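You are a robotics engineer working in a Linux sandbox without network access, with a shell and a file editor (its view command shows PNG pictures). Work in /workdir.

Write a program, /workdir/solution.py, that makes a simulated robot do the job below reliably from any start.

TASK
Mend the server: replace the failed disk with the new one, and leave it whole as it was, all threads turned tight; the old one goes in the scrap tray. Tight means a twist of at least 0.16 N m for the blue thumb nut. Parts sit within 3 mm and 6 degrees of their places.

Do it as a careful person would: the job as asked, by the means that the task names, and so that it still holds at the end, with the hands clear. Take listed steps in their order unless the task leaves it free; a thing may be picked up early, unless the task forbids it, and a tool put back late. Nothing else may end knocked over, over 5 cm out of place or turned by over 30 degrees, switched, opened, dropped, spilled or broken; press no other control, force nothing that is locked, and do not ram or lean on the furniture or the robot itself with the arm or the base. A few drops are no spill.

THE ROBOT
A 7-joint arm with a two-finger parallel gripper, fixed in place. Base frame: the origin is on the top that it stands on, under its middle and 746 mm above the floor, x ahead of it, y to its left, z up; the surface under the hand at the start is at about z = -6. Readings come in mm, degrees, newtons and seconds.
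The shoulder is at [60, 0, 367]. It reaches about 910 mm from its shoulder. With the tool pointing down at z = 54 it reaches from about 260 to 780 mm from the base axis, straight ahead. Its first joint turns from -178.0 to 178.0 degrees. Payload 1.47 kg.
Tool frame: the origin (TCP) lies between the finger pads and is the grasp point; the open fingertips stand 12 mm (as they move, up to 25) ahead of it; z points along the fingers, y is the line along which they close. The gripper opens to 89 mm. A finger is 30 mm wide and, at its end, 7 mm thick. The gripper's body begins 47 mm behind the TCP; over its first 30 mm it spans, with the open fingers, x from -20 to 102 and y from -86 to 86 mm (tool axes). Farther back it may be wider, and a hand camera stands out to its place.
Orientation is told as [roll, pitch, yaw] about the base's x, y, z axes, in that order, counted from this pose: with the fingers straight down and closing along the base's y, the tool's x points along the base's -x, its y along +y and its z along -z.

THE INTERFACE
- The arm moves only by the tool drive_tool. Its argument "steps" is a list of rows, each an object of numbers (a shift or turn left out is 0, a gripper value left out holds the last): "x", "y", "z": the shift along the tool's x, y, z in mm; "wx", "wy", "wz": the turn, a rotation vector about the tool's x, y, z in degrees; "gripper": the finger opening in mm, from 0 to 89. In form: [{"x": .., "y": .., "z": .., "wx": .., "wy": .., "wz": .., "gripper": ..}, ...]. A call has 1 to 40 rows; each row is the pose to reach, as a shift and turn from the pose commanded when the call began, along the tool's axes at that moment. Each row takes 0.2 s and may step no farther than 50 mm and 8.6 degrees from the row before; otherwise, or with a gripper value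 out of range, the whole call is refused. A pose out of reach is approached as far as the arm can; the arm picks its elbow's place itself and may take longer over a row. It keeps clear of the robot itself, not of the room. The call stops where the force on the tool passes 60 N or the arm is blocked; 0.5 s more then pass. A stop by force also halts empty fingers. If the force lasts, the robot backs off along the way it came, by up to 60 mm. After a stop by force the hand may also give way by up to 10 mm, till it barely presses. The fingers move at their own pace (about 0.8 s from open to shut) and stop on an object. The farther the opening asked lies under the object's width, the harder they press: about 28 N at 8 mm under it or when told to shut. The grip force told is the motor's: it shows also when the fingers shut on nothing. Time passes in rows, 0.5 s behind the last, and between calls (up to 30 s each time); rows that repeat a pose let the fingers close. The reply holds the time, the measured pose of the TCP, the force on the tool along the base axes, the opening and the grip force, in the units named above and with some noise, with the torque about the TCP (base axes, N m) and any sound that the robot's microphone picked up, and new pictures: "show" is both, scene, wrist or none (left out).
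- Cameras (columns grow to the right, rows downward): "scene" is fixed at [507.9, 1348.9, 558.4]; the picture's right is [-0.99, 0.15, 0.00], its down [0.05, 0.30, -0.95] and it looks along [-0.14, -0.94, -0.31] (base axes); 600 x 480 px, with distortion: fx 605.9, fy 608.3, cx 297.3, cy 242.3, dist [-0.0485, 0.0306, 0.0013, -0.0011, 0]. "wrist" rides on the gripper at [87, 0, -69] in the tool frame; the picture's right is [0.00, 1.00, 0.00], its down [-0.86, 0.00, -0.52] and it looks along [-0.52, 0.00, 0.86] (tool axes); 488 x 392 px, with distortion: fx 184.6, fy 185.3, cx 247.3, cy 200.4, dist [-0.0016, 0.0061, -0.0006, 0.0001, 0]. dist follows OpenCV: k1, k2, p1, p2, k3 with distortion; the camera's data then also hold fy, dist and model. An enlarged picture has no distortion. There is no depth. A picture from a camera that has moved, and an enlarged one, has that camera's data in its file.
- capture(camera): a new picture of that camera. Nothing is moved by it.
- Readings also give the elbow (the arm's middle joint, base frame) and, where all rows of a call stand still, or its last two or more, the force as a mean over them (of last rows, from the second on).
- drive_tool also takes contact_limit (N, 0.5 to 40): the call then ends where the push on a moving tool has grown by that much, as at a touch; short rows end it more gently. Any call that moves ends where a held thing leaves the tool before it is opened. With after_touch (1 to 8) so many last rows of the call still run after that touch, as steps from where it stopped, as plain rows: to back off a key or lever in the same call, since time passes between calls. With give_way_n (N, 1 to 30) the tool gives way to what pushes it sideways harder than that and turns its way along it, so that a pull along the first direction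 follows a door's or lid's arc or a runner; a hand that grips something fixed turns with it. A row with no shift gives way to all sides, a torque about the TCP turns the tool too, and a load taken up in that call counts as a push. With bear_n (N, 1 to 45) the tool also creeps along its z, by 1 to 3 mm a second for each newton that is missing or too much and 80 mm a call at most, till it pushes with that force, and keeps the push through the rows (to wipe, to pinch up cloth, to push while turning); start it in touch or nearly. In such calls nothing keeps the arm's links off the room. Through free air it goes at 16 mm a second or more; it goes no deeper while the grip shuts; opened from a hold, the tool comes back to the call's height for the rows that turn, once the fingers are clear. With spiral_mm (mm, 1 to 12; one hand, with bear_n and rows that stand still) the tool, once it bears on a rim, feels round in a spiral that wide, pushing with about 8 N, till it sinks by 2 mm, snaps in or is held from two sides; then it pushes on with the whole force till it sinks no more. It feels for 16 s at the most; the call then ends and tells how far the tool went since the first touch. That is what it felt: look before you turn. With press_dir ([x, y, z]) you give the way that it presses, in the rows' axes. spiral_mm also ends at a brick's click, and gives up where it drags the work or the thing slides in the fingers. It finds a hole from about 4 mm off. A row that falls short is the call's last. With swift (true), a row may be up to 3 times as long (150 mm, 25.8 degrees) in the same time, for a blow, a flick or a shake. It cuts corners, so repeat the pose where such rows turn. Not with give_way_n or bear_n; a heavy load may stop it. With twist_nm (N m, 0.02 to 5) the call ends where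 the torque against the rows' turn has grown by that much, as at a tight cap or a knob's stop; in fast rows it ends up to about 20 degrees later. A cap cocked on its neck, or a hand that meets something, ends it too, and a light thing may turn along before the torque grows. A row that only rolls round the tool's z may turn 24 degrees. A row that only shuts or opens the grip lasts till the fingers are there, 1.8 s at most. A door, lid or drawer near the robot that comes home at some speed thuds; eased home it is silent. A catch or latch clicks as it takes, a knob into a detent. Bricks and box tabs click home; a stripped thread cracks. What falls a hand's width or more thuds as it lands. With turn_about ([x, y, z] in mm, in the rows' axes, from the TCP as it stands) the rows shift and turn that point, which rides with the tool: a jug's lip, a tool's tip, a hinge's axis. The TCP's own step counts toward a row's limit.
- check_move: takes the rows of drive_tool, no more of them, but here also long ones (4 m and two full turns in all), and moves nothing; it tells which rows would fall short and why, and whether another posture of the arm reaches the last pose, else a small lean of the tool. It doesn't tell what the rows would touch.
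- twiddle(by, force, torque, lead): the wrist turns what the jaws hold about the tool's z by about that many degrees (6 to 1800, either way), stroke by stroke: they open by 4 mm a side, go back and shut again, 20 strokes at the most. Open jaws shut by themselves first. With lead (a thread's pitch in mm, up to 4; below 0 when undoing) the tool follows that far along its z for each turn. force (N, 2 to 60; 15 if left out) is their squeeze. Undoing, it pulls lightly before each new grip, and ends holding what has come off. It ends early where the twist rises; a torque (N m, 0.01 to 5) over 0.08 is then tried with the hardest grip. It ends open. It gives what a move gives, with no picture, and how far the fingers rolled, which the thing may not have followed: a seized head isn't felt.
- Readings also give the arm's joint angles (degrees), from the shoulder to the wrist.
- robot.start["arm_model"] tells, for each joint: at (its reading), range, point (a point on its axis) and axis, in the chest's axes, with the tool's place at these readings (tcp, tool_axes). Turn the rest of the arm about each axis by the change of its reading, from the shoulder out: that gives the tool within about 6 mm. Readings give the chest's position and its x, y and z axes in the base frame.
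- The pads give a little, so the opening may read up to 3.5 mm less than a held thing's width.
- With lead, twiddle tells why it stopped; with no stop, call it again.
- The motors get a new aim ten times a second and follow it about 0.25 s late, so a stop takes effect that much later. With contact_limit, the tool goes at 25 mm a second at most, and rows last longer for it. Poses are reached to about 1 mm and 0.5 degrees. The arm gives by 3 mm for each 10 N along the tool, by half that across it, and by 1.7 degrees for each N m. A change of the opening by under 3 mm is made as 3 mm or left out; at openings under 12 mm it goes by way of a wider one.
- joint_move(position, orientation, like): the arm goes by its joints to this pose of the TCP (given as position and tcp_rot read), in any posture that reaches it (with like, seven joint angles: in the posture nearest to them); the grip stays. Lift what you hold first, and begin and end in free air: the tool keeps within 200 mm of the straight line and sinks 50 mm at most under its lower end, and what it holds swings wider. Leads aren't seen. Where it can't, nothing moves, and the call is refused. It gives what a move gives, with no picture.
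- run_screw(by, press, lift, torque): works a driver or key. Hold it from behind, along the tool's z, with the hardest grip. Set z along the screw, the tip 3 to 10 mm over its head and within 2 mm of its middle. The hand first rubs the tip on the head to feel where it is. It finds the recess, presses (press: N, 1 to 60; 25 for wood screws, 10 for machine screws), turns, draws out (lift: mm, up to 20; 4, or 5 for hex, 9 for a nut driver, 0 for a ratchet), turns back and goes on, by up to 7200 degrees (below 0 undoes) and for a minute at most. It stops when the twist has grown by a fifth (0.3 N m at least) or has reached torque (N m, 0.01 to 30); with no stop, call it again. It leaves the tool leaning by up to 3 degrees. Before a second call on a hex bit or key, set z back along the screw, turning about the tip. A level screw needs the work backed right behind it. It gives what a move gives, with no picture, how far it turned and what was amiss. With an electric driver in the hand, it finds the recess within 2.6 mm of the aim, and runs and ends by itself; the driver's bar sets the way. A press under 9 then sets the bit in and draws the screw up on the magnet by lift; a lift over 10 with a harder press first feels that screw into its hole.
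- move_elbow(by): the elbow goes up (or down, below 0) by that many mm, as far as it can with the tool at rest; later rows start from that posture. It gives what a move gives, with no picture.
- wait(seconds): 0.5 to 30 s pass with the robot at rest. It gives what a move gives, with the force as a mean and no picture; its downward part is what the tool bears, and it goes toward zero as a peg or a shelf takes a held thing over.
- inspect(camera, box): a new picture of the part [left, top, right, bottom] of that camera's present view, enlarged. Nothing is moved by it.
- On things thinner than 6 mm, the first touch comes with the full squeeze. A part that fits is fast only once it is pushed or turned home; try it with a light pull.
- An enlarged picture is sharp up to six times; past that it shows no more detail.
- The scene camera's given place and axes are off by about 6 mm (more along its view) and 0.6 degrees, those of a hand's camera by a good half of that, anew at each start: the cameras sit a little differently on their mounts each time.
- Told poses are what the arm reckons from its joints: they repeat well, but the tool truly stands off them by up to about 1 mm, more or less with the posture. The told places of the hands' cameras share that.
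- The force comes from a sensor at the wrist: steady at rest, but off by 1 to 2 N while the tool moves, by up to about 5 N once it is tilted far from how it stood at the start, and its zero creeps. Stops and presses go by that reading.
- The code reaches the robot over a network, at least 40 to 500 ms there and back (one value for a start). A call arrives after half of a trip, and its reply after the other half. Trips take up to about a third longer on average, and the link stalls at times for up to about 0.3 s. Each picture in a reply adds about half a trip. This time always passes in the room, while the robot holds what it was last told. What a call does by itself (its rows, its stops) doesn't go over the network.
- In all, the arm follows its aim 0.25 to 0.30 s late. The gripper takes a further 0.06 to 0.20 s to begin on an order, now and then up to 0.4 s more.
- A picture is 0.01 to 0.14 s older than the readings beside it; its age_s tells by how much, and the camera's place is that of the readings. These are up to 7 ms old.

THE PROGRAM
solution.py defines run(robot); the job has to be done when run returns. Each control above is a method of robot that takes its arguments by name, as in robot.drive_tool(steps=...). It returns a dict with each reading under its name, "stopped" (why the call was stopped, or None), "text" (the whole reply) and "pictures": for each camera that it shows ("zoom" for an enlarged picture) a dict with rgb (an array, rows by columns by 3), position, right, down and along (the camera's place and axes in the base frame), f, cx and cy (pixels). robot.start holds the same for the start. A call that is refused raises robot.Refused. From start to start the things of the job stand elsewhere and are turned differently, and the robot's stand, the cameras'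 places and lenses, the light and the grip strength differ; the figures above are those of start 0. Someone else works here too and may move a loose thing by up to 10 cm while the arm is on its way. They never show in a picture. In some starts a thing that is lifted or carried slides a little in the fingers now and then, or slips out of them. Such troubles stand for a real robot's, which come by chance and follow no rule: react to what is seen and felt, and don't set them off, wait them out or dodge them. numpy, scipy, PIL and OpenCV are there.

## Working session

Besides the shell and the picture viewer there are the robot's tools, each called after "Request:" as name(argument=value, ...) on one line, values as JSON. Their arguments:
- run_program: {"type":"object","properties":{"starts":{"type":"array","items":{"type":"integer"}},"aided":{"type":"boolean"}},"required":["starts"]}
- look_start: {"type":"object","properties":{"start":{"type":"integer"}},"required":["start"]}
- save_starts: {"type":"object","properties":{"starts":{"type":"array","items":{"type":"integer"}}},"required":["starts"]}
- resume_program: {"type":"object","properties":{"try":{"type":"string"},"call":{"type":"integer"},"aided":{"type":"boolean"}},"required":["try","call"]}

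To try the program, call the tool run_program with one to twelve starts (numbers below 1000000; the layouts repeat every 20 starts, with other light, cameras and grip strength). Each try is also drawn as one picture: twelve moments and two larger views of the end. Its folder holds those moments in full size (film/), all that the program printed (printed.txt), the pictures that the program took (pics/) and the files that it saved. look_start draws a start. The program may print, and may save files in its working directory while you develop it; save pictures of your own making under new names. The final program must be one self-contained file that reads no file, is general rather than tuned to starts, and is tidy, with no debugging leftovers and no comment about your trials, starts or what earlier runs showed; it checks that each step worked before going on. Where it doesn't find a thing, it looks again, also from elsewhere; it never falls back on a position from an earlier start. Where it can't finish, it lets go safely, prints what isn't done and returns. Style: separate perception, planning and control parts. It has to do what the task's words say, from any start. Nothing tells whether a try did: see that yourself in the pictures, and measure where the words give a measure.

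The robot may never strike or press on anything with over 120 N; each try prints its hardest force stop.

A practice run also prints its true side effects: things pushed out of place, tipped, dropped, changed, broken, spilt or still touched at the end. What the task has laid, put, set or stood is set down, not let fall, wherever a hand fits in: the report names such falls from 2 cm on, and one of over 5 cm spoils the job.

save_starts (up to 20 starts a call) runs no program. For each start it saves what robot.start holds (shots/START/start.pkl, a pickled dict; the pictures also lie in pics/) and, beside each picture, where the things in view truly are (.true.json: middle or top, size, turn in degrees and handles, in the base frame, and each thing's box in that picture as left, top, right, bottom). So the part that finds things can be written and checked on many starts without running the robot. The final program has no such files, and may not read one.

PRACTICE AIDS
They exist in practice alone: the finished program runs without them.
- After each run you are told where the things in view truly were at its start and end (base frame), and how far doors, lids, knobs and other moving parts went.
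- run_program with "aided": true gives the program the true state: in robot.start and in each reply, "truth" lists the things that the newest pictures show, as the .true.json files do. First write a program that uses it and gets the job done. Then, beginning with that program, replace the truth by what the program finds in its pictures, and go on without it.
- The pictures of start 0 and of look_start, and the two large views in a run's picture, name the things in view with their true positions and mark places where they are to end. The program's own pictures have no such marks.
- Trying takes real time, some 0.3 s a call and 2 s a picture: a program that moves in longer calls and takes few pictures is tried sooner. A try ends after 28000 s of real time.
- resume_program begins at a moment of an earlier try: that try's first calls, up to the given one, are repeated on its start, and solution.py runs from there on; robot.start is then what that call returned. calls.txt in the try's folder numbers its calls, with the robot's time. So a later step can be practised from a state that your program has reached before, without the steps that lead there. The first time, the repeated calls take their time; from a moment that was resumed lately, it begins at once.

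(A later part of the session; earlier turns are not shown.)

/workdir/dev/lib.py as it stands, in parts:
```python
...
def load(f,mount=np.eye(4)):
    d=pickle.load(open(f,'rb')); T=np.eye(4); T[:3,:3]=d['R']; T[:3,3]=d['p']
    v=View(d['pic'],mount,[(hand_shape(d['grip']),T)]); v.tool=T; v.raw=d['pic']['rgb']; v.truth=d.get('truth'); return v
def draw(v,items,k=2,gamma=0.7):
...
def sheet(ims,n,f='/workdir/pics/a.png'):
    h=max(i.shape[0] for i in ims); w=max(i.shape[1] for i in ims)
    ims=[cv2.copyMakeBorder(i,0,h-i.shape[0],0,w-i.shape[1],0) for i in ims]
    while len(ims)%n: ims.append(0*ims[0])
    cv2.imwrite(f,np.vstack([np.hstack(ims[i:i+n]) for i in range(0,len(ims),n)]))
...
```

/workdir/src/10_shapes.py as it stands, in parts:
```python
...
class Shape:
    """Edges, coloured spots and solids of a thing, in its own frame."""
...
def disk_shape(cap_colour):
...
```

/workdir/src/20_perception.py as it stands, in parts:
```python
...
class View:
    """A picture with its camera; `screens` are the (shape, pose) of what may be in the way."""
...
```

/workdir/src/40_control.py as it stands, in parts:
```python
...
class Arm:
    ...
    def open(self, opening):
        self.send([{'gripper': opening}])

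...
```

```bash
cd /workdir && wc -l src/* && grep -v "send" runs/016_start2/log.txt | grep -v "> \(sight\|find\|check_hold\)" | cut -c1-210; grep check runs/016_start2/log.txt | grep -v hold | cut -c1-900
```

```text
   75 src/00_head.py
  220 src/10_shapes.py
  259 src/20_perception.py
  111 src/30_planning.py
  145 src/40_control.py
  525 src/50_job.py
 1335 total
    6.0     locate_hood v003 hood sup 0.94 at [ 494.6 -158.5   88.8    1.1    0.1] d [ 1.8   0.63 88.84  0.07  0.   -0.12] 1.1s
    6.0  > calibrate_on
   11.2     locate_hood v004 hood sup 0.90 at [ 501.1 -151.    89.3    1.     0.2] d [ 6.63  7.41 84.44  0.14 -0.14 -0.01] 1.1s
   16.4     locate_hood v005 hood sup 0.90 at [ 494.5 -157.1   91.6    1.     0.3] d [-0.09  1.43 86.8   0.27  0.1  -0.08] 1.1s
   21.1     locate_hood v006 hood sup 0.89 at [ 500.3 -163.9   91.6    1.     0.3] d [ 5.59 -5.52 86.8  -0.1   0.32 -0.06] 1.1s
   25.9     locate_hood v007 hood sup 0.92 at [ 495.1 -160.3   89.     1.     0.1] d [ 0.44 -1.78 84.11  0.07 -0.03 -0.01] 1.0s
   25.9 calibrate [-2.15 -5.1  -2.02  0.15 -0.03  0.45] [ 500.8  -157.73   90.47    0.      0.      0.59] 0.08113230659582833 0.0954406947137801
   25.9  > survey
   28.0     locate v008 mat sup 1.00 at [  0.4 -10.4   0.5   0.    0.1] d [  0.41 -10.38   0.46   0.01   0.08   0.03] 0.6s
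   28.0     locate v008 scrap tray sup 0.74 at [-255.2    8.5   -0.8    0.7    0.1] d [-255.17    8.55   -0.84    0.      0.11    0.66] 7.2s
   28.0     locate v008 new disk sup 0.82 at [-150.7   19.3   -1.2    0.7    0.3] d [-150.67   19.31   -1.2    -0.19    0.27    0.68] 0.9s
   28.0  > unscrew first thumb nut
   28.0  > reach_for first thumb nut
   38.8     locate v009 hood sup 1.00 at [-0.1 -0.2 83.9 -0.   0. ] d [-0.11 -0.2  -0.14 -0.01  0.02 -0.02] 0.2s
   41.0     locate v010 first thumb nut sup 0.96 at [-58.3  -0.1 148.1   3.    0. ] d [-0.3  -0.06  0.08  0.    0.    3.04] 0.0s
   46.2     locate v011 first thumb nut sup 0.99 at [-57.9   0.3 148.3  -0.7   0. ] d [ 0.4   0.32  0.17 -0.    0.   -3.78] 0.0s
  132.8  > grasp first thumb nut
  133.7  > lift
  136.6     refine v012 first thumb nut sup 1.00 at [-57.8   0.5 177.1  51.6   0.1] d [-0.02 -0.31 -0.83 -0.    0.09  0.  ] 0.0s
  136.6  > park
  141.7     refine v013 first thumb nut sup 1.00 at [155.3 -10.2  44.9  -0.1   0.5] d [-0.21 -0.01 -0.19 -0.04  0.25  0.  ] 0.0s
  146.3  > let_go
  150.7     locate v014 first thumb nut sup 1.00 at [156.3 -10.4  -0.8  -0.3   0. ] d [ 0.46  0.11  0.08  0.    0.   -0.19] 0.1s
  150.7  > unscrew second thumb nut
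  150.7  > reach_for second thumb nut
  154.7     locate v015 hood sup 1.00 at [ 0.  -0.2 84.2  0.   0. ] d [ 0.04 -0.16  0.19 -0.01  0.03  0.02] 0.3s
  156.4     locate v016 second thumb nut sup 0.98 at [ 57.9   0.  148.1   2.3   0. ] d [-0.06  0.03  0.08  0.   -0.    2.32] 0.1s
  161.3     locate v017 second thumb nut sup 1.00 at [ 58.    0.6 148.2  -0.2   0. ] d [ 0.08  0.54  0.09 -0.    0.   -2.52] 0.0s
  250.4  > grasp second thumb nut
  251.2  > lift
  254.1     refine v018 second thumb nut sup 0.99 at [ 59.    1.2 177.2  51.7   0.1] d [ 0.79  0.13 -1.32  0.03 -0.15  0.  ] 0.0s
  254.1  > park
  259.3     refine v019 second thumb nut sup 1.00 at [156.  -75.6  44.9   0.2   0.5] d [-0.14  0.02 -0.07 -0.03  0.12  0.  ] 0.0s
  264.0  > let_go
  268.0     locate v020 second thumb nut sup 1.00 at [156.4 -75.3  -0.9  -1.1   0.1] d [ 0.07  0.09  0.13  0.    0.   -1.3 ] 0.1s
  268.0  > take_off hood
  268.0  > pick_up hood
  268.0  > reach_for hood
  271.9     locate v021 hood sup 1.00 at [-0.1  0.5 83.6  0.1  0. ] d [-0.1   0.46 -0.39 -0.   -0.    0.09] 0.3s
  273.4     locate v022 hood sup 1.00 at [ 0.  -0.2 84.1  0.   0. ] d [ 0.04 -0.18  0.12 -0.01  0.02  0.03] 0.3s
  275.1     locate v023 hood sup 1.00 at [ 0.1  0.  84.1  0.   0. ] d [ 0.03  0.19  0.02 -0.   -0.01 -0.02] 0.3s
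  282.6  > grasp hood
  284.0  > lift
  289.3     refine v024 hood sup 1.00 at [ -0.1  -0.6 172.    0.1   0.2] d [-0.27 -0.19 -0.19 -0.1  -0.01  0.09] 0.0s
  289.3  > park
  294.5     refine v025 hood sup 1.00 at [171.2  69.8  38.9   0.2   0.1] d [ 0.01  0.31 -6.02  0.18 -0.1   0.11] 0.0s
  298.9  > let_go
  303.3     locate v026 hood sup 1.00 at [171.7  69.9  -0.1  -0.4   0. ] d [ 0.63  0.15  0.08 -0.01  0.03 -0.1 ] 0.3s
  303.3  > take_off fan deck
  303.3  > pick_up fan deck
  303.3  > reach_for fan deck
  307.1     locate v027 server sup 0.85 at [ 0.2 -0.3 -0.5  0.   0. ] d [ 0.2  -0.33 -0.55 -0.01 -0.04  0.05] 0.2s
  308.5     locate v028 fan deck sup 0.96 at [  0.2   0.3 131.6  -0.    0. ] d [ 0.21  0.33 -0.42 -0.   -0.01 -0.03] 0.2s
  310.2     locate v029 fan deck sup 0.95 at [ -0.    0.2 131.4  -0.    0. ] d [-0.26 -0.09 -0.17 -0.    0.02  0.02] 0.2s
  317.4  > grasp fan deck
  318.7  > lift
  322.2     refine v030 fan deck sup 0.71 at [ -0.8  -0.1 169.1  -0.1   1.2] d [-0.38 -0.2  -4.52  0.02  1.19  0.05] 0.0s
  322.2     refine v030 fan deck sup 0.38 at [ -4.4   0.4 177.5  -0.4  10.3] d [ 1.44  0.32  0.93 -0.02  2.35 -0.24] 0.0s
  322.2     refine v030 fan deck sup 0.41 at [ -8.   -0.1 173.   -0.1   5.4] d [-2.51 -0.19 -3.78  0.06  1.4  -0.02] 0.0s
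  322.2     refine v030 fan deck sup 0.41 at [ -1.6   0.3 177.5  -1.    1.4] d [ 2.89  0.22  0.9  -0.05 -1.34 -0.92] 0.0s
  322.2     refine v030 fan deck sup 0.42 at [ -5.1   0.8 176.   -0.1   4. ] d [-1.46  0.7  -0.48 -0.07  0.01 -0.05] 0.0s
  322.2     refine v030 fan deck sup 0.40 at [ -5.9  -0.  173.8   0.1   7.3] d [-3.36 -0.18 -2.42  0.05  0.7   0.18] 0.0s
  322.2     refine v030 fan deck sup 0.50 at [ -3.2   0.3 174.4  -0.4   8.6] d [ 2.67  0.17  1.   -0.    0.61 -0.33] 0.0s
  322.2     refine v030 fan deck sup 0.41 at [ -5.1   0.4 173.6  -0.5   7.2] d [ 0.16  0.28 -0.04 -0.08  3.27 -0.42] 0.0s
  322.2     refine v030 fan deck sup 0.40 at [ -7.7   0.5 171.2  -0.8   3.3] d [-3.31  0.42 -2.35  0.04  3.38 -0.71] 0.0s
  322.2     refine v030 fan deck sup 0.32 at [ -4.6  -0.7 172.4  -0.3   2.7] d [-0.96 -0.79 -1.14 -0.02  1.33 -0.23] 0.0s
  322.2     refine v030 fan deck sup 0.35 at [ -6.5  -0.6 171.   -0.4   6.2] d [-3.92 -0.78 -2.1   0.03  1.88 -0.36] 0.0s
  322.2     refine v030 fan deck sup 0.43 at [ -3.9   0.  172.8  -0.2   9.3] d [ 1.72 -0.09  2.27  0.01  1.37 -0.05] 0.0s
  322.2     refine v030 fan deck sup 0.44 at [ -3.3  -0.4 170.5   0.4   3.6] d [ 1.89 -0.49  0.02  0.04 -0.38  0.5 ] 0.0s
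  322.2     refine v030 fan deck sup 0.48 at [ -4.7  -0.1 168.8  -0.    0.8] d [-0.31 -0.19 -1.82 -0.01  0.81  0.07] 0.0s
  322.2     refine v030 fan deck sup 0.61 at [ -4.3  -0.1 167.9   0.1   1.2] d [-0.78 -0.24 -2.67 -0.01  2.79  0.14] 0.0s
  322.2     refine v030 fan deck sup 0.48 at [ -1.6  -0.3 170.2  -0.5   6.3] d [ 1.26 -0.43 -0.61  0.02  1.74 -0.42] 0.0s
  322.2     refine v030 fan deck sup 0.56 at [ -2.8  -0.  168.   -0.1   3.6] d [ 3.09 -0.12  0.72  0.02 -4.37 -0.03] 0.0s
  322.2     refine v030 fan deck sup 0.97 at [ -0.7  -0.1 168.4   0.    0.3] d [ 4.43 -0.21  1.04 -0.01 -3.7   0.11] 0.0s
  322.2     refine v030 fan deck sup 0.85 at [ -0.7  -0.1 168.4   0.    0.2] d [ 3.69 -0.22  0.79 -0.01  0.27  0.1 ] 0.0s
  322.2     refine v030 fan deck sup 0.51 at [ -3.9  -0.1 167.1   0.    2.9] d [-0.3  -0.22 -0.46 -0.03  1.09  0.1 ] 0.0s
  322.2     refine v030 fan deck sup 0.48 at [ -3.1  -0.1 166.6   0.    5.4] d [-0.39 -0.21 -0.96  0.03  2.66  0.12] 0.0s
  322.2     refine v030 fan deck sup 0.52 at [ -2.8   0.2 174.5  -0.4   7.9] d [-0.52  0.1  -2.35 -0.   -0.05 -0.26] 0.0s
  322.2     refine v030 fan deck sup 0.51 at [ -2.6   0.2 174.7  -0.3   7.5] d [-1.23  0.1  -2.07 -0.    3.56 -0.23] 0.0s
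  322.2     refine v030 fan deck sup 0.43 at [  0.3   0.4 176.   -0.3   3.6] d [ 0.74  0.26 -0.55 -0.01  3.65 -0.25] 0.0s
  322.2     refine v030 fan deck sup 0.39 at [ -1.2  -0.8 175.2  -0.2   3.8] d [-1.64 -0.89 -1.24  0.05  0.22 -0.13] 0.0s
  322.2     refine v030 fan deck sup 0.40 at [ -0.1  -0.3 175.1  -0.2   6.6] d [-1.41 -0.47 -1.39  0.03  1.47 -0.1 ] 0.0s
  322.2     refine v030 fan deck sup 0.44 at [ -3.3   0.1 172.6  -0.2   7.8] d [-1.16 -0.06 -1.38  0.01 -0.19 -0.12] 0.0s
  322.2     refine v030 fan deck sup 0.52 at [ -1.9  -0.4 171.    0.4   3.9] d [-0.55 -0.55 -2.72  0.04 -0.03  0.48] 0.0s
  322.2     refine v030 fan deck sup 0.71 at [ -0.8  -0.1 169.1  -0.1   1.2] d [-0.38 -0.2  -4.52  0.02  1.19  0.05] 0.0s
  322.2     refine v030 fan deck sup 0.97 at [ -0.6  -0.1 168.5   0.    0.2] d [-1.26 -0.24 -5.02 -0.01  4.2   0.09] 0.0s
  322.2     refine v030 fan deck sup 0.52 at [ -1.7  -0.6 170.   -0.8   6. ] d [-3.23 -0.72 -3.2   0.02  2.07 -0.78] 0.0s
  322.2     refine v030 fan deck sup 0.66 at [ -1.2  -0.2 169.4   0.2   2.4] d [ 0.97 -0.33 -1.27 -0.01 -5.59  0.31] 0.0s
  322.2     refine v030 fan deck sup 0.84 at [ -0.6  -0.1 168.5   0.    0.2] d [ 0.7  -0.23 -2.12 -0.02 -3.73  0.12] 0.0s
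  322.2     refine v030 fan deck sup 0.97 at [ -0.6  -0.1 168.5   0.    0.2] d [-0.19 -0.23 -2.15 -0.01  0.24  0.1 ] 0.0s
  322.2     refine v030 fan deck sup 0.97 at [ -0.6  -0.1 168.5   0.    0.2] d [-1.08 -0.23 -2.05 -0.01  4.21  0.09] 0.0s
  322.2     refine v030 fan deck sup 0.61 at [  1.2  -0.4 170.2  -0.4   4.1] d [ 0.02 -0.52 -0.5  -0.06  3.89 -0.32] 0.0s
  322.2     refine v030 fan deck sup 0.48 at [ -0.3  -0.1 169.7  -0.    2. ] d [ 1.42 -0.19  2.12  0.03 -6.    0.1 ] 0.0s
  322.2     refine v030 fan deck sup 0.97 at [ -0.7  -0.1 168.4   0.    0.2] d [ 0.47 -0.22  0.79 -0.01 -3.72  0.11] 0.0s
  322.2     refine v030 fan deck sup 0.97 at [ -0.6  -0.1 168.4   0.    0.2] d [-0.22 -0.22  0.83 -0.01  0.25  0.1 ] 0.0s
  322.2     refine v030 fan deck sup 0.90 at [ -0.5  -0.1 168.5   0.    0. ] d [-0.81 -0.22  0.91 -0.03  4.01  0.1 ] 0.0s
  322.2     refine v030 fan deck sup 0.55 at [  0.4  -0.5 166.8   0.7   4. ] d [-0.83 -0.56 -0.74  0.06  4.06  0.73] 0.0s
  322.2     refine v030 fan deck sup 0.43 at [  0.2   0.2 174.6  -0.3   9.8] d [-1.55  0.05 -2.39 -0.01  1.82 -0.22] 0.0s
  322.2     refine v030 fan deck sup 0.46 at [ -0.8   0.  173.4  -0.1   6.6] d [-3.4  -0.14 -3.48 -0.01  2.6  -0.  ] 0.0s
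  322.2     refine v030 fan deck sup 0.56 at [ -1.   -0.4 170.8   0.4   2.8] d [-4.57 -0.58 -5.82  0.03  2.83  0.54] 0.0s
  322.2     refine v030 fan deck sup 0.97 at [ -0.5  -0.1 168.6   0.    0.1] d [-5.4  -0.25 -7.69 -0.01  4.16  0.09] 0.0s
  322.2     refine v030 fan deck sup 0.61 at [  1.2  -0.3 170.5  -0.3   3.5] d [-4.75 -0.47 -5.53  0.02  4.5  -0.27] 0.0s
  322.2     refine v030 fan deck sup 0.43 at [  1.1  -0.2 171.8   0.2   5.4] d [-0.62 -0.38 -2.06  0.05 -2.57  0.34] 0.0s
  322.2     refine v030 fan deck sup 0.47 at [  1.3   0.5 171.9  -0.8   5. ] d [-1.4   0.37 -1.82 -0.03  1.06 -0.72] 0.0s
  322.2     refine v030 fan deck sup 0.97 at [ -0.6  -0.1 168.5   0.    0.2] d [-4.13 -0.25 -5.09 -0.01  0.2   0.1 ] 0.0s
  322.2     refine v030 fan deck sup 0.97 at [ -0.5  -0.1 168.5   0.    0.1] d [-5.22 -0.24 -4.72 -0.01  4.18  0.09] 0.0s
  322.2     refine v030 fan deck sup 0.96 at [ -0.5  -0.1 168.5   0.    0.1] d [-6.26 -0.24 -4.3  -0.01  8.1   0.08] 0.0s
  322.2     refine v030 fan deck sup 0.51 at [  1.7   0.3 170.3  -0.6   3.3] d [-0.31  0.15 -0.54  0.03 -4.64 -0.51] 0.0s
  322.2     refine v030 fan deck sup 0.61 at [  2.2   0.  169.8  -0.2   1.6] d [-0.52 -0.09 -0.91  0.01 -2.38 -0.1 ] 0.0s
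  322.2     refine v030 fan deck sup 0.97 at [ -0.6  -0.1 168.5   0.    0.2] d [-4.16 -0.24 -2.12 -0.01  0.22  0.1 ] 0.0s
  322.2     refine v030 fan deck sup 0.97 at [ -0.6  -0.1 168.5   0.    0.1] d [-5.04 -0.24 -1.77 -0.01  4.17  0.09] 0.0s
  322.2     refine v030 fan deck sup 0.65 at [  0.8  -0.2 168.    0.2   2.6] d [-4.6  -0.29 -2.05 -0.01  5.46  0.24] 0.0s
  322.2     refine v030 fan deck sup 0.47 at [  2.9   0.  169.7  -0.2   2.7] d [ 0.59 -0.11  2.02  0.02 -5.26 -0.08] 0.0s
  322.2     refine v030 fan deck sup 0.66 at [  2.2  -0.  169.7  -0.1   1. ] d [-0.73 -0.13  1.98  0.01 -2.97  0.05] 0.0s
  322.2     refine v030 fan deck sup 0.54 at [  2.7  -0.1 168.8   0.    0. ] d [-0.85 -0.2   1.23  0.04  0.07  0.1 ] 0.0s
  322.2     refine v030 fan deck sup 0.55 at [  1.6  -0.3 167.8   0.4   3.9] d [-2.73 -0.38  0.37  0.03  0.12  0.52] 0.0s
  322.2     refine v030 fan deck sup 0.52 at [  2.5  -0.2 165.4   0.2   7.6] d [-2.89 -0.32 -1.88  0.01  0.48  0.32] 0.0s
  322.2  > park
  328.4     refine v031 fan deck sup 0.66 at [-155.2 -110.    43.5    0.4    2.7] d [-0.55 -0.19 -2.31 -0.02  2.48  0.38] 0.0s
  328.4     refine v031 fan deck sup 0.42 at [-158.7 -109.6   49.9   -0.2   10.8] d [ 2.02  0.24  1.19 -0.02  2.56 -0.2 ] 0.0s
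  328.4     refine v031 fan deck sup 0.43 at [-162.1 -108.9   46.6   -1.     5.3] d [-2.21  0.89 -2.41 -0.08  1.01 -1.02] 0.0s
  328.4     refine v031 fan deck sup 0.42 at [-156.  -109.3   51.2   -1.     0.3] d [ 2.59  0.51  2.39 -0.04 -0.5  -0.99] 0.0s
  328.4     refine v031 fan deck sup 0.43 at [-157.1 -110.6   49.    -0.1    3.3] d [ 0.42 -0.79  0.16  0.06  0.49 -0.08] 0.0s
  328.4     refine v031 fan deck sup 0.45 at [-160.6 -110.4   45.8   -0.9    6.1] d [-4.6  -0.61 -2.5   0.06  1.67 -0.9 ] 0.0s
  328.4     refine v031 fan deck sup 0.47 at [-157.8 -109.4   47.    -0.5    9.4] d [ 2.86  0.4   1.46 -0.06  1.16 -0.52] 0.0s
  328.4     refine v031 fan deck sup 0.47 at [-156.7 -109.6   46.8   -0.2    6.7] d [ 2.9   0.19  1.17  0.    2.43 -0.2 ] 0.0s
  328.4     refine v031 fan deck sup 0.46 at [-158.7 -110.2   44.2    0.4    2.2] d [-0.09 -0.33 -1.53  0.    1.92  0.44] 0.0s
  328.4     refine v031 fan deck sup 0.59 at [-158.  -109.8   42.1    0.1    1.4] d [-0.81 -0.02 -3.68  0.01  2.37  0.05] 0.0s
  328.4     refine v031 fan deck sup 0.47 at [-155.5 -110.3   44.5   -0.7    6. ] d [ 0.62 -0.47 -1.4  -0.    1.77 -0.69] 0.0s
  328.4     refine v031 fan deck sup 0.45 at [-157.7 -110.    45.4    0.1    7.9] d [ 2.81 -0.12  2.83  0.03 -0.33  0.17] 0.0s
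  328.4     refine v031 fan deck sup 0.56 at [-157.7 -110.1   42.7    0.4    6.2] d [ 2.05 -0.3   0.   -0.01  1.95  0.42] 0.0s
  328.4     refine v031 fan deck sup 0.54 at [-156.9 -109.8   42.7    0.1    0.9] d [ 1.73  0.02 -0.09 -0.01  0.67  0.06] 0.0s
  328.4     refine v031 fan deck sup 0.59 at [-156.7 -109.8   42.3    0.     0.8] d [ 0.68 -0.   -0.52 -0.03  2.9   0.04] 0.0s
  328.4     refine v031 fan deck sup 0.49 at [-155.9 -110.    42.1   -0.5    6.8] d [ 0.36 -0.22 -0.78  0.04  0.92 -0.53] 0.0s
  328.4     refine v031 fan deck sup 0.59 at [-158.1 -110.1   42.2    0.4    6.6] d [ 2.39 -0.26  2.56  0.01 -1.69  0.38] 0.0s
  328.4     refine v031 fan deck sup 0.65 at [-156.3 -110.    42.4    0.3    3.3] d [ 3.23 -0.14  2.78  0.02 -0.92  0.27] 0.0s
  328.4     refine v031 fan deck sup 0.97 at [-154.7 -109.8   42.3    0.     0.3] d [ 3.89  0.01  2.58 -0.02  0.    0.03] 0.0s
  328.4     refine v031 fan deck sup 0.54 at [-155.9 -109.9   41.3    0.1    2.7] d [ 1.6  -0.02  1.38 -0.    1.04  0.1 ] 0.0s
  328.4     refine v031 fan deck sup 0.47 at [-157.4 -109.9   38.9    0.     5.1] d [-1.22 -0.02 -0.75  0.03  2.65  0.02] 0.0s
  328.4     refine v031 fan deck sup 0.46 at [-157.9 -109.5   46.8   -0.5    9.6] d [-0.68  0.36 -2.31 -0.05  1.32 -0.5 ] 0.0s
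  328.4     refine v031 fan deck sup 0.51 at [-156.6 -109.6   46.8   -0.3    6.5] d [-0.71  0.23 -2.1  -0.    2.28 -0.25] 0.0s
  328.4     refine v031 fan deck sup 0.52 at [-155.7 -110.3   45.6    0.5    3.9] d [-1.12 -0.48 -3.23  0.04  3.68  0.51] 0.0s
< truncated lines 151-375 >
... 30.1] d [ 4.73 -0.03 -0.76 -0.   -2.04 -0.25] 0.0s
  424.4     refine v049 failed disk sup 0.69 at [-256.    67.2  122.1  -89.9   30.1] d [-1.97 -0.01 -0.87 -0.    1.94 -0.24] 0.0s
  424.4     refine v049 failed disk sup 0.79 at [-256.    60.8  120.9  -89.7   24.4] d [-2.35 -0.    1.02 -0.07  0.31 -0.04] 0.0s
  424.4     refine v049 failed disk sup 0.65 at [-256.1   58.6  119.5  -89.8   22.8] d [-6.5  -0.08  0.86 -0.01  2.67 -0.14] 0.0s
  424.4     refine v049 failed disk sup 0.44 at [-256.2   72.2  129.7  -89.8   36.9] d [ 2.53 -0.28  5.96  0.15  0.73 -0.08] 0.0s
  424.4     refine v049 failed disk sup 0.67 at [-256.    67.2  122.1  -89.9   30.1] d [ 4.56 -0.03  2.25  0.01 -2.02 -0.25] 0.0s
  424.4     refine v049 failed disk sup 0.68 at [-256.    67.2  122.   -89.9   30.1] d [-1.95 -0.02  2.09 -0.01  1.93 -0.23] 0.0s
  424.4     refine v049 failed disk sup 0.71 at [-256.    67.2  122.   -89.8   30. ] d [-8.44 -0.01  2.44 -0.01  5.9  -0.2 ] 0.0s
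  424.4     refine v049 failed disk sup 0.55 at [-256.    63.4  117.6  -89.7   25.5] d [-9.83 -0.    0.39 -0.06  5.34 -0.03] 0.0s
  424.4     refine v049 failed disk sup 0.55 at [-255.8   64.8  126.6  -89.7   29.9] d [ 7.53  0.15 -1.6   0.02 -6.18 -0.07] 0.0s
  424.4     refine v049 failed disk sup 0.78 at [-255.8   63.5  124.6  -89.9   28.2] d [ 2.88  0.17 -2.91  0.16 -3.96 -0.2 ] 0.0s
  424.4     refine v049 failed disk sup 0.78 at [-255.8   63.5  124.6  -89.9   28.1] d [-3.95  0.19 -2.84  0.16  0.01 -0.18] 0.0s
  424.4     refine v049 failed disk sup 0.78 at [-255.9   60.3  121.1  -89.9   24.5] d [-6.51  0.05 -4.28  0.05  0.4  -0.21] 0.0s
  424.4     refine v049 failed disk sup 0.68 at [-256.3   56.   118.7  -89.4   21.5] d [-8.58 -0.33 -4.3  -0.22  1.41  0.19] 0.0s
  424.4     refine v049 failed disk sup 0.58 at [-256.3   70.   131.8  -90.    38.1] d [-0.1  -0.33  2.48  0.21  2.   -0.28] 0.0s
  424.4     refine v049 failed disk sup 0.64 at [-255.9   67.1  122.2  -89.9   30.2] d [ 0.99  0.02 -3.82  0.03 -1.97 -0.28] 0.0s
  424.4     refine v049 failed disk sup 0.66 at [-256.    67.1  122.1  -89.8   30.1] d [-5.96  0.   -3.75 -0.03  1.95 -0.2 ] 0.0s
  424.4     refine v049 failed disk sup 0.53 at [-255.8   63.7  119.3  -89.6   26.3] d [-8.6   0.2  -4.26  0.1   2.21  0.07] 0.0s
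  424.4     refine v049 failed disk sup 0.68 at [-256.3   56.1  118.7  -89.4   21.5] d [-8.19 -0.33 -1.4  -0.22  1.39  0.19] 0.0s
  424.4     refine v049 failed disk sup 0.43 at [-256.3   69.8  129.2  -89.9   36.2] d [ 1.17 -0.38  3.5   0.25  0.06 -0.16] 0.0s
  424.4     refine v049 failed disk sup 0.62 at [-255.9   67.8  121.7  -89.6   31.1] d [ 0.42  0.02 -1.67 -0.1  -0.99  0.04] 0.0s
  424.4     refine v049 failed disk sup 0.63 at [-255.9   67.6  121.8  -89.7   31.2] d [-6.22  0.08 -1.22  0.01  3.07 -0.05] 0.0s
  424.4     refine v049 failed disk sup 0.60 at [-255.9   64.4  118.8  -89.8   26.7] d [-8.84  0.09 -2.09  0.01  2.61 -0.13] 0.0s
  424.4     refine v049 failed disk sup 0.63 at [-256.    66.5  122.5  -90.1   30.3] d [-18.81   0.06   1.59   0.19  10.2   -0.34] 0.0s
  424.4     refine v049 failed disk sup 0.46 at [-255.8   70.7  119.7  -89.8   32.3] d [ 5.66  0.09 -1.74 -0.02 -3.83 -0.11] 0.0s
  424.4     refine v049 failed disk sup 0.47 at [-255.9   70.7  119.7  -89.7   32.3] d [-1.1   0.06 -1.88 -0.03  0.14 -0.06] 0.0s
  424.4     refine v049 failed disk sup 0.66 at [-255.9   66.   116.7  -89.8   27.2] d [-2.37  0.09 -1.97  0.03 -0.96 -0.1 ] 0.0s
  424.4     refine v049 failed disk sup 0.63 at [-255.9   65.5  115.9  -89.8   26.5] d [-8.42  0.12 -2.11  0.05  2.34 -0.1 ] 0.0s
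  424.4     refine v049 failed disk sup 0.57 at [-256.    64.3  114.4  -89.6   25. ] d [-13.54  -0.01  -2.29  -0.08   4.92   0.03] 0.0s
  424.4     locate v050 scrap tray sup 0.69 at [-255.8    7.4    0.7   -0.1    0.2] d [-0.55 -2.71 -0.03 -0.    0.01  0.01] 0.2s
  448.5     locate v051 scrap tray sup 0.80 at [-255.3    9.9    0.8   -0.1    0.3] d [0.47 2.49 0.16 0.   0.08 0.02] 0.2s
  448.5     locate v052 failed disk sup 0.91 at [-256.3   54.1    6.6   89.5   89.6] d [ 1.68 -0.84  7.26  0.09  0.36 -0.64] 0.1s
  448.5  > fit_new_disk
  451.6     locate v053 server sup 0.92 at [-0.   0.1  0.1  0.   0. ] d [-0.05  0.15  0.08  0.01  0.    0.02] 0.2s
  451.6  > pick_up new disk
  451.6  > reach_for new disk
  453.7     locate v054 new disk sup 0.86 at [-150.8   20.4   -0.4    0.     0.2] d [ 0.06  0.68 -0.59  0.    0.11 -0.53] 0.2s
  455.3     locate v055 new disk sup 0.92 at [-151.    20.    -0.7   -0.1    0.2] d [-0.28 -0.41 -0.3  -0.    0.03 -0.07] 0.2s
  462.8  > grasp new disk
  464.1  > lift
  467.7     refine v056 new disk sup 0.88 at [-152.1   20.    41.9   -0.2    1.5] d [-1.92  0.52  0.35  0.22  1.21 -0.09] 0.0s
  467.7  > lower_into
  472.4     refine v057 new disk sup 0.85 at [ -9.3  -1.2 175.7  -0.1   1.3] d [ 1.68 -0.1  -0.41 -0.11 -1.25  0.12] 0.0s
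  502.9  > let_go
  507.5  > check_seated new disk
  507.5     locate v058 new disk sup 1.00 at [-10.8   0.2  12.6  -0.    0.6] d [-1.76  0.53  3.96  0.32 -0.08  0.09] 0.1s
  507.5  > put_back clamp bar
  509.3     locate v059 server sup 0.89 at [ 0.8 -0.3  0.1  0.   0. ] d [ 0.84 -0.27  0.06  0.02  0.    0.  ] 0.2s
  509.3  > pick_up clamp bar
  509.3  > reach_for clamp bar
  511.6     locate v060 clamp bar sup 0.90 at [  -0.1 -125.2    0.2   -0.     0.1] d [ 0.57 -0.48  0.32 -0.    0.02  0.02] 0.2s
  513.8     locate v061 clamp bar sup 0.99 at [  -0.1 -124.9    0.    -0.     0.1] d [ 0.    0.26 -0.2  -0.   -0.05  0.01] 0.2s
  519.9  > grasp clamp bar
  521.1  > lift
  524.6     refine v062 clamp bar sup 0.95 at [   0.6 -125.7   40.4   -0.1    0. ] d [-0.21 -0.35 -0.01  0.02  0.07 -0.01] 0.0s
  524.6  > lower_into
  529.3     refine v063 clamp bar sup 0.95 at [ -0.1   0.1 176.6  -0.1   0.1] d [ 0.14  0.01  0.07  0.02 -0.16 -0.01] 0.0s
  541.3  > let_go
  545.5  > check_seated clamp bar
  545.5     locate v064 clamp bar sup 1.00 at [  0.2   0.2 122.3  -0.1   0.2] d [ 0.29 -0.    0.27 -0.26  0.01 -0.06] 0.1s
  545.5  > put_back fan deck
  547.1     locate v065 server sup 0.92 at [-0.1  0.   0.   0.   0. ] d [-0.08  0.04  0.01  0.    0.01  0.01] 0.2s
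  547.1  > pick_up fan deck
  547.1  > reach_for fan deck
  549.5     locate v066 fan deck sup 0.99 at [-155.1 -109.6   -0.3    0.     0.1] d [ 0.51 -0.03  0.07 -0.    0.02 -0.02] 0.2s
  551.6     locate v067 fan deck sup 0.98 at [-155.  -109.8   -0.5    0.1    0.2] d [ 0.09 -0.14 -0.23 -0.    0.02  0.03] 0.2s
  555.1  > grasp fan deck
  556.4  > lift
  559.9     refine v068 fan deck sup 0.40 at [-155.6 -109.4   39.2   -0.3    0.6] d [-1.11  0.08 -1.84 -0.03  0.42 -0.41] 0.0s
  559.9     refine v068 fan deck sup 0.37 at [-160.7 -109.3   44.    -0.3    7.2] d [-0.69  0.14 -0.14 -0.02 -1.03 -0.42] 0.0s
  559.9     refine v068 fan deck sup 0.40 at [-159.4 -108.7   45.5    0.2    5.5] d [-0.27  0.73  1.4  -0.04  1.34  0.11] 0.0s
  559.9     refine v068 fan deck sup 0.36 at [-158.7 -108.8   43.8    0.2    0.8] d [-0.22  0.69 -0.23 -0.04  0.57  0.11] 0.0s
  559.9     refine v068 fan deck sup 0.39 at [-158.7 -109.2   44.    -0.1    3.6] d [-1.03  0.31 -0.1   0.    0.25 -0.27] 0.0s
  559.9     refine v068 fan deck sup 0.41 at [-155.8 -109.4   44.6    0.     9. ] d [ 1.09  0.08  0.16  0.03 -1.21 -0.11] 0.0s
  559.9     refine v068 fan deck sup 0.37 at [-161.5 -109.3   40.6   -0.2   12. ] d [-1.36  0.18 -0.68  0.    3.84 -0.36] 0.0s
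  559.9     refine v068 fan deck sup 0.30 at [-160.1 -109.4   40.8   -0.3    3.4] d [-0.88  0.08 -0.27 -0.01 -0.78 -0.4 ] 0.0s
  559.9     refine v068 fan deck sup 0.41 at [-159.6 -109.1   40.2   -0.1    0.7] d [-1.1   0.4  -0.86 -0.05  0.5  -0.22] 0.0s
  559.9     refine v068 fan deck sup 0.38 at [-159.  -109.    40.5    0.2    2.3] d [-1.39  0.43 -0.55 -0.04  1.53  0.1 ] 0.0s
  559.9     refine v068 fan deck sup 0.43 at [-156.6 -108.8   41.    -0.3    9. ] d [ 0.21  0.65 -0.33 -0.06 -1.15 -0.41] 0.0s
  559.9     refine v068 fan deck sup 0.36 at [-161.1 -109.4   35.9   -0.8    9.1] d [-0.75  0.05 -2.32 -0.02  0.9  -0.98] 0.0s
  559.9     refine v068 fan deck sup 0.39 at [-160.8 -109.7   35.1   -0.1    5.6] d [-1.34 -0.21 -3.04 -0.01  1.41 -0.23] 0.0s
  559.9     refine v068 fan deck sup 0.36 at [-158.9 -109.8   38.    -0.1    0.2] d [-0.42 -0.32 -0.11  0.01  0.   -0.26] 0.0s
  559.9     refine v068 fan deck sup 0.33 at [-158.4 -109.1   37.2   -0.3    4.5] d [-0.81  0.39 -0.87 -0.01 -0.65 -0.45] 0.0s
  559.9     refine v068 fan deck sup 0.38 at [-155.8 -109.1   39.3    0.1    9.2] d [ 1.18  0.35  0.82 -0.04 -1.4   0.02] 0.0s
  559.9     refine v068 fan deck sup 0.40 at [-161.2 -109.2   34.3    0.1    8.9] d [-1.03  0.28 -0.91 -0.02  0.68 -0.04] 0.0s
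  559.9     refine v068 fan deck sup 0.38 at [-159.3 -109.7   34.9    0.1    4.9] d [-0.04 -0.21 -0.14  0.01  0.76 -0.05] 0.0s
  559.9     refine v068 fan deck sup 0.37 at [-159.3 -109.2   33.8   -0.5    1.7] d [-0.81  0.25 -1.27  0.01  1.52 -0.66] 0.0s
  559.9     refine v068 fan deck sup 0.35 at [-158.1 -109.9   34.6   -0.3    4.3] d [-0.48 -0.44 -0.5   0.03 -0.52 -0.46] 0.0s
  559.9     refine v068 fan deck sup 0.39 at [-158.2 -109.7   35.1    0.2    6.7] d [-1.33 -0.28 -0.05 -0.    1.07  0.09] 0.0s
  559.9     refine v068 fan deck sup 0.37 at [-156.1 -109.5   44.5   -0.4    9.9] d [-0.14 -0.06  0.44  0.02  1.76 -0.5 ] 0.0s
  559.9     refine v068 fan deck sup 0.34 at [-156.2 -109.1   43.8    0.5    4.7] d [-0.99  0.37 -0.24 -0.03  0.53  0.36] 0.0s
  559.9     refine v068 fan deck sup 0.37 at [-154.7 -109.2   44.8    0.3    1.1] d [-0.21  0.32  0.78 -0.04 -1.29  0.2 ] 0.0s
  559.9     refine v068 fan deck sup 0.40 at [-153.1 -109.1   44.9   -0.2    3.5] d [ 0.6   0.35  0.7  -0.02  0.34 -0.28] 0.0s
  559.9     refine v068 fan deck sup 0.39 at [-151.4 -109.3   45.8    0.2    9.2] d [ 1.65  0.19  1.27  0.01 -1.4   0.09] 0.0s
  559.9     refine v068 fan deck sup 0.31 at [-157.1 -109.2   40.4    0.1   10.4] d [-0.95  0.23 -0.81 -0.02  2.22 -0.02] 0.0s
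  559.9     refine v068 fan deck sup 0.37 at [-155.7 -110.    40.1   -0.     5.6] d [-0.36 -0.53 -0.91  0.05  1.41 -0.18] 0.0s
  559.9     refine v068 fan deck sup 0.40 at [-155.6 -109.4   39.2   -0.3    0.6] d [-1.11  0.08 -1.84 -0.03  0.42 -0.41] 0.0s
  559.9     refine v068 fan deck sup 0.39 at [-154.6 -109.    39.6    0.6    3.6] d [-1.08  0.45 -1.44 -0.04  0.17  0.46] 0.0s
  559.9     refine v068 fan deck sup 0.36 at [-152.5 -109.    41.    -0.4    8.5] d [ 0.33  0.43 -0.28 -0.   -0.67 -0.5 ] 0.0s
  559.9     refine v068 fan deck sup 0.36 at [-157.1 -109.8   37.4   -0.5   10.4] d [-0.94 -0.37 -0.78  0.02  2.21 -0.61] 0.0s
  559.9     refine v068 fan deck sup 0.39 at [-156.1 -109.    37.7    0.2    5.4] d [-0.78  0.45 -0.35  0.01  1.19  0.05] 0.0s
  559.9     refine v068 fan deck sup 0.38 at [-155.3 -109.6   38.4   -0.5    1.6] d [-0.88 -0.18  0.31  0.01  1.37 -0.63] 0.0s
  559.9     refine v068 fan deck sup 0.40 at [-154.7 -109.3   37.3   -0.6    2.8] d [-1.03  0.18 -0.77  0.01  0.97 -0.71] 0.0s
  559.9     refine v068 fan deck sup 0.35 at [-154.3 -109.1   37.7    0.3    6.7] d [-1.5   0.35 -0.39  0.02  1.08  0.14] 0.0s
  559.9     refine v068 fan deck sup 0.33 at [-156.  -109.4   35.8   -0.5    7.8] d [-0.08  0.09  0.74 -0.04 -0.35 -0.61] 0.0s
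  559.9     refine v068 fan deck sup 0.36 at [-154.8 -109.4   35.6    0.     4.6] d [ 0.44  0.03  0.62 -0.02  0.45 -0.1 ] 0.0s
  559.9     refine v068 fan deck sup 0.29 at [-156.4 -109.3   33.5   -0.2    0.4] d [-1.87  0.21 -1.57 -0.02  0.26 -0.32] 0.0s
  559.9     refine v068 fan deck sup 0.42 at [-153.9 -109.6   35.9   -0.2    4.3] d [-0.14 -0.09  0.76  0.   -0.44 -0.34] 0.0s
  559.9     refine v068 fan deck sup 0.39 at [-153.4 -109.7   34.9    0.1    7.3] d [-0.51 -0.22 -0.31  0.    0.47 -0.04] 0.0s
  559.9     refine v068 fan deck sup 0.38 at [-150.3 -109.2   44.7    0.2    7.6] d [ 1.59  0.28  0.93 -0.05 -0.62  0.09] 0.0s
  559.9     refine v068 fan deck sup 0.38 at [-150.2 -109.2   44.2    0.6    5.2] d [ 1.03  0.3   0.3  -0.05  0.99  0.48] 0.0s
  559.9     refine v068 fan deck sup 0.42 at [-149.8 -109.    42.9    0.5    1.7] d [ 0.63  0.52 -1.08 -0.04  1.52  0.4 ] 0.0s
  559.9     refine v068 fan deck sup 0.38 at [-147.4 -109.    45.     0.2    5.8] d [ 2.32  0.45  0.68 -0.   -1.96  0.11] 0.0s
  559.9     refine v068 fan deck sup 0.41 at [-148.  -109.4   44.9    0.3   10.2] d [ 0.91  0.06  0.55 -0.02 -2.38  0.22] 0.0s
  559.9     refine v068 fan deck sup 0.38 at [-151.2 -109.7   40.9    0.4    9.9] d [ 0.87 -0.2   0.03  0.03  1.72  0.3 ] 0.0s
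  559.9     refine v068 fan deck sup 0.37 at [-150.6 -109.6   41.8    0.2    4.2] d [ 0.6  -0.17  0.86  0.02  0.    0.08] 0.0s
  559.9     refine v068 fan deck sup 0.43 at [-149.9 -108.9   41.8    0.2    0.9] d [ 0.56  0.58  0.81 -0.05  0.73  0.07] 0.0s
  559.9     refine v068 fan deck sup 0.35 at [-149.2 -108.9   41.6    0.2    2.4] d [ 0.53  0.61  0.47 -0.01  1.41  0.09] 0.0s
  559.9     refine v068 fan deck sup 0.37 at [-146.4 -108.9   44.1   -0.4    9.5] d [ 2.87  0.58  2.44  0.01 -1.69 -0.54] 0.0s
  559.9     refine v068 fan deck sup 0.35 at [-151.6 -109.4   38.3    0.1    8. ] d [ 0.36  0.03  0.38  0.01 -0.22 -0.05] 0.0s
  559.9     refine v068 fan deck sup 0.38 at [-150.7 -109.7   39.6    0.     2.7] d [ 0.41 -0.21  1.68 -0.01 -1.53 -0.11] 0.0s
  559.9     refine v068 fan deck sup 0.38 at [-150.5 -109.6   38.4   -0.2    0.1] d [ 0.   -0.18  0.33  0.04 -0.12 -0.32] 0.0s
  559.9     refine v068 fan deck sup 0.41 at [-149.4 -109.    38.7   -0.2    3.7] d [ 0.36  0.51  0.54 -0.04  0.12 -0.29] 0.0s
  559.9     refine v068 fan deck sup 0.42 at [-147.5 -108.8   38.9    0.5    8.6] d [ 1.48  0.67  0.42 -0.06 -0.83  0.35] 0.0s
  559.9     refine v068 fan deck sup 0.34 at [-152.3 -109.2   35.5   -0.2    9. ] d [-0.27  0.26  0.44 -0.03  0.81 -0.38] 0.0s
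  559.9     refine v068 fan deck sup 0.36 at [-152.2 -109.5   35.    -0.5    6.7] d [-0.9  -0.08 -0.06  0.    2.49 -0.63] 0.0s
  559.9     refine v068 fan deck sup 0.41 at [-151.1 -109.    34.5    0.     0.3] d [-0.61  0.5  -0.56 -0.02 -0.49 -0.09] 0.0s
  559.9     refine v068 fan deck sup 0.35 at [-149.9 -109.8   35.    -0.2    4.4] d [-0.17 -0.3  -0.15  0.01 -0.63 -0.34] 0.0s
  559.9     refine v068 fan deck sup 0.39 at [-148.5 -109.6   35.7    0.3    7.6] d [ 0.44 -0.17  0.41  0.    0.19  0.21] 0.0s
  559.9  !! check_hold Trouble('the fan deck cannot be made out in the hand')
  559.9  !! lift Trouble('the fan deck cannot be made out in the hand')
  559.9  !! pick_up Trouble('the fan deck cannot be made out in the hand')
  559.9  !! put_back Trouble('the fan deck cannot be made out in the hand')
  559.9  > free_hand
  561.7  !! free_hand Trouble('stopped in row 1: the held thing left the tool')
  561.7 end
  401.6 check {'stopped': None, 'text': 'every row is in reach', 'every row is in reach': '', 'pictures': {}}
  418.6 check {'stopped': None, 'text': 'every row is in reach', 'every row is in reach': '', 'pictures': {}}
  507.5  > check_seated new disk
  545.5  > check_seated clamp bar
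```

```bash
cd /workdir && cat >> dev/lib.py <<'E'
def records(run):
    out=[]
    with open(run+'/fits.pkl','rb') as f:
        while True:
            try: out.append(pickle.load(f)); out[-1]['run']=run
            except EOFError: return out
SH={'server':case_shape,'mat':mat_shape,'scrap tray':tray_shape,'hood':hood_shape,'fan deck':fan_shape,'clamp bar':bar_shape,'failed disk':lambda:disk_shape('red'),'new disk':lambda:disk_shape('deep green'),'good disk':lambda:disk_shape('grey'),'stud':stud_shape,'first thumb nut':nut_shape,'second thumb nut':nut_shape}
def rview(r):
    rgb=cv2.imread(f"{r['run']}/v{r['meta']['n']:03d}.png")[:,:,::-1]; v=View(dict(r['meta'],rgb=rgb)); v.camera=r['camera']; v.raw=rgb
    for s,p in r['screens']:
        sh=Shape(); sh.solids=s; v.screens.append((sh,p))
    return v
def label(im,t): cv2.putText(im,t,(4,18),0,0.6,(0,0,0),3,cv2.LINE_AA); cv2.putText(im,t,(4,18),0,0.6,(0,255,255),1,cv2.LINE_AA); return im
E
cat > dev/show.py <<'E'
# show.py ncols run:n,n,n run:n ...
exec(open('/workdir/dev/lib.py').read())
nc=int(sys.argv[1]); ims=[]
for a in sys.argv[2:]:
    run,ns=a.split(':'); run='runs/'+run; R=records(run)
    for n in map(int,ns.split(',')):
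        rs=[r for r in R if r['meta']['n']==n]
        if not rs:
            ims.append(label(cv2.resize(cv2.imread(f'{run}/v{n:03d}.png'),None,fx=min(1.5,3.9/nc),fy=min(1.5,3.9/nc)),f'{run[5:]} v{n}')); continue
        best={}
        for r in rs:
            if r['name'] not in best or r['support']>best[r['name']]['support']: best[r['name']]=r
        im=None
        v=rview(rs[-1]); im=draw(v,[(SH[r['name']](),r['pose']) for r in best.values()],min(1.5,3.9/nc))
        ims.append(label(im,f"{run[5:]} v{n} "+' '.join(f"{r['name'][:6]} {r['support']:.2f}" for r in best.values())))
sheet(ims,nc)
E
```

```text
(no output)
```

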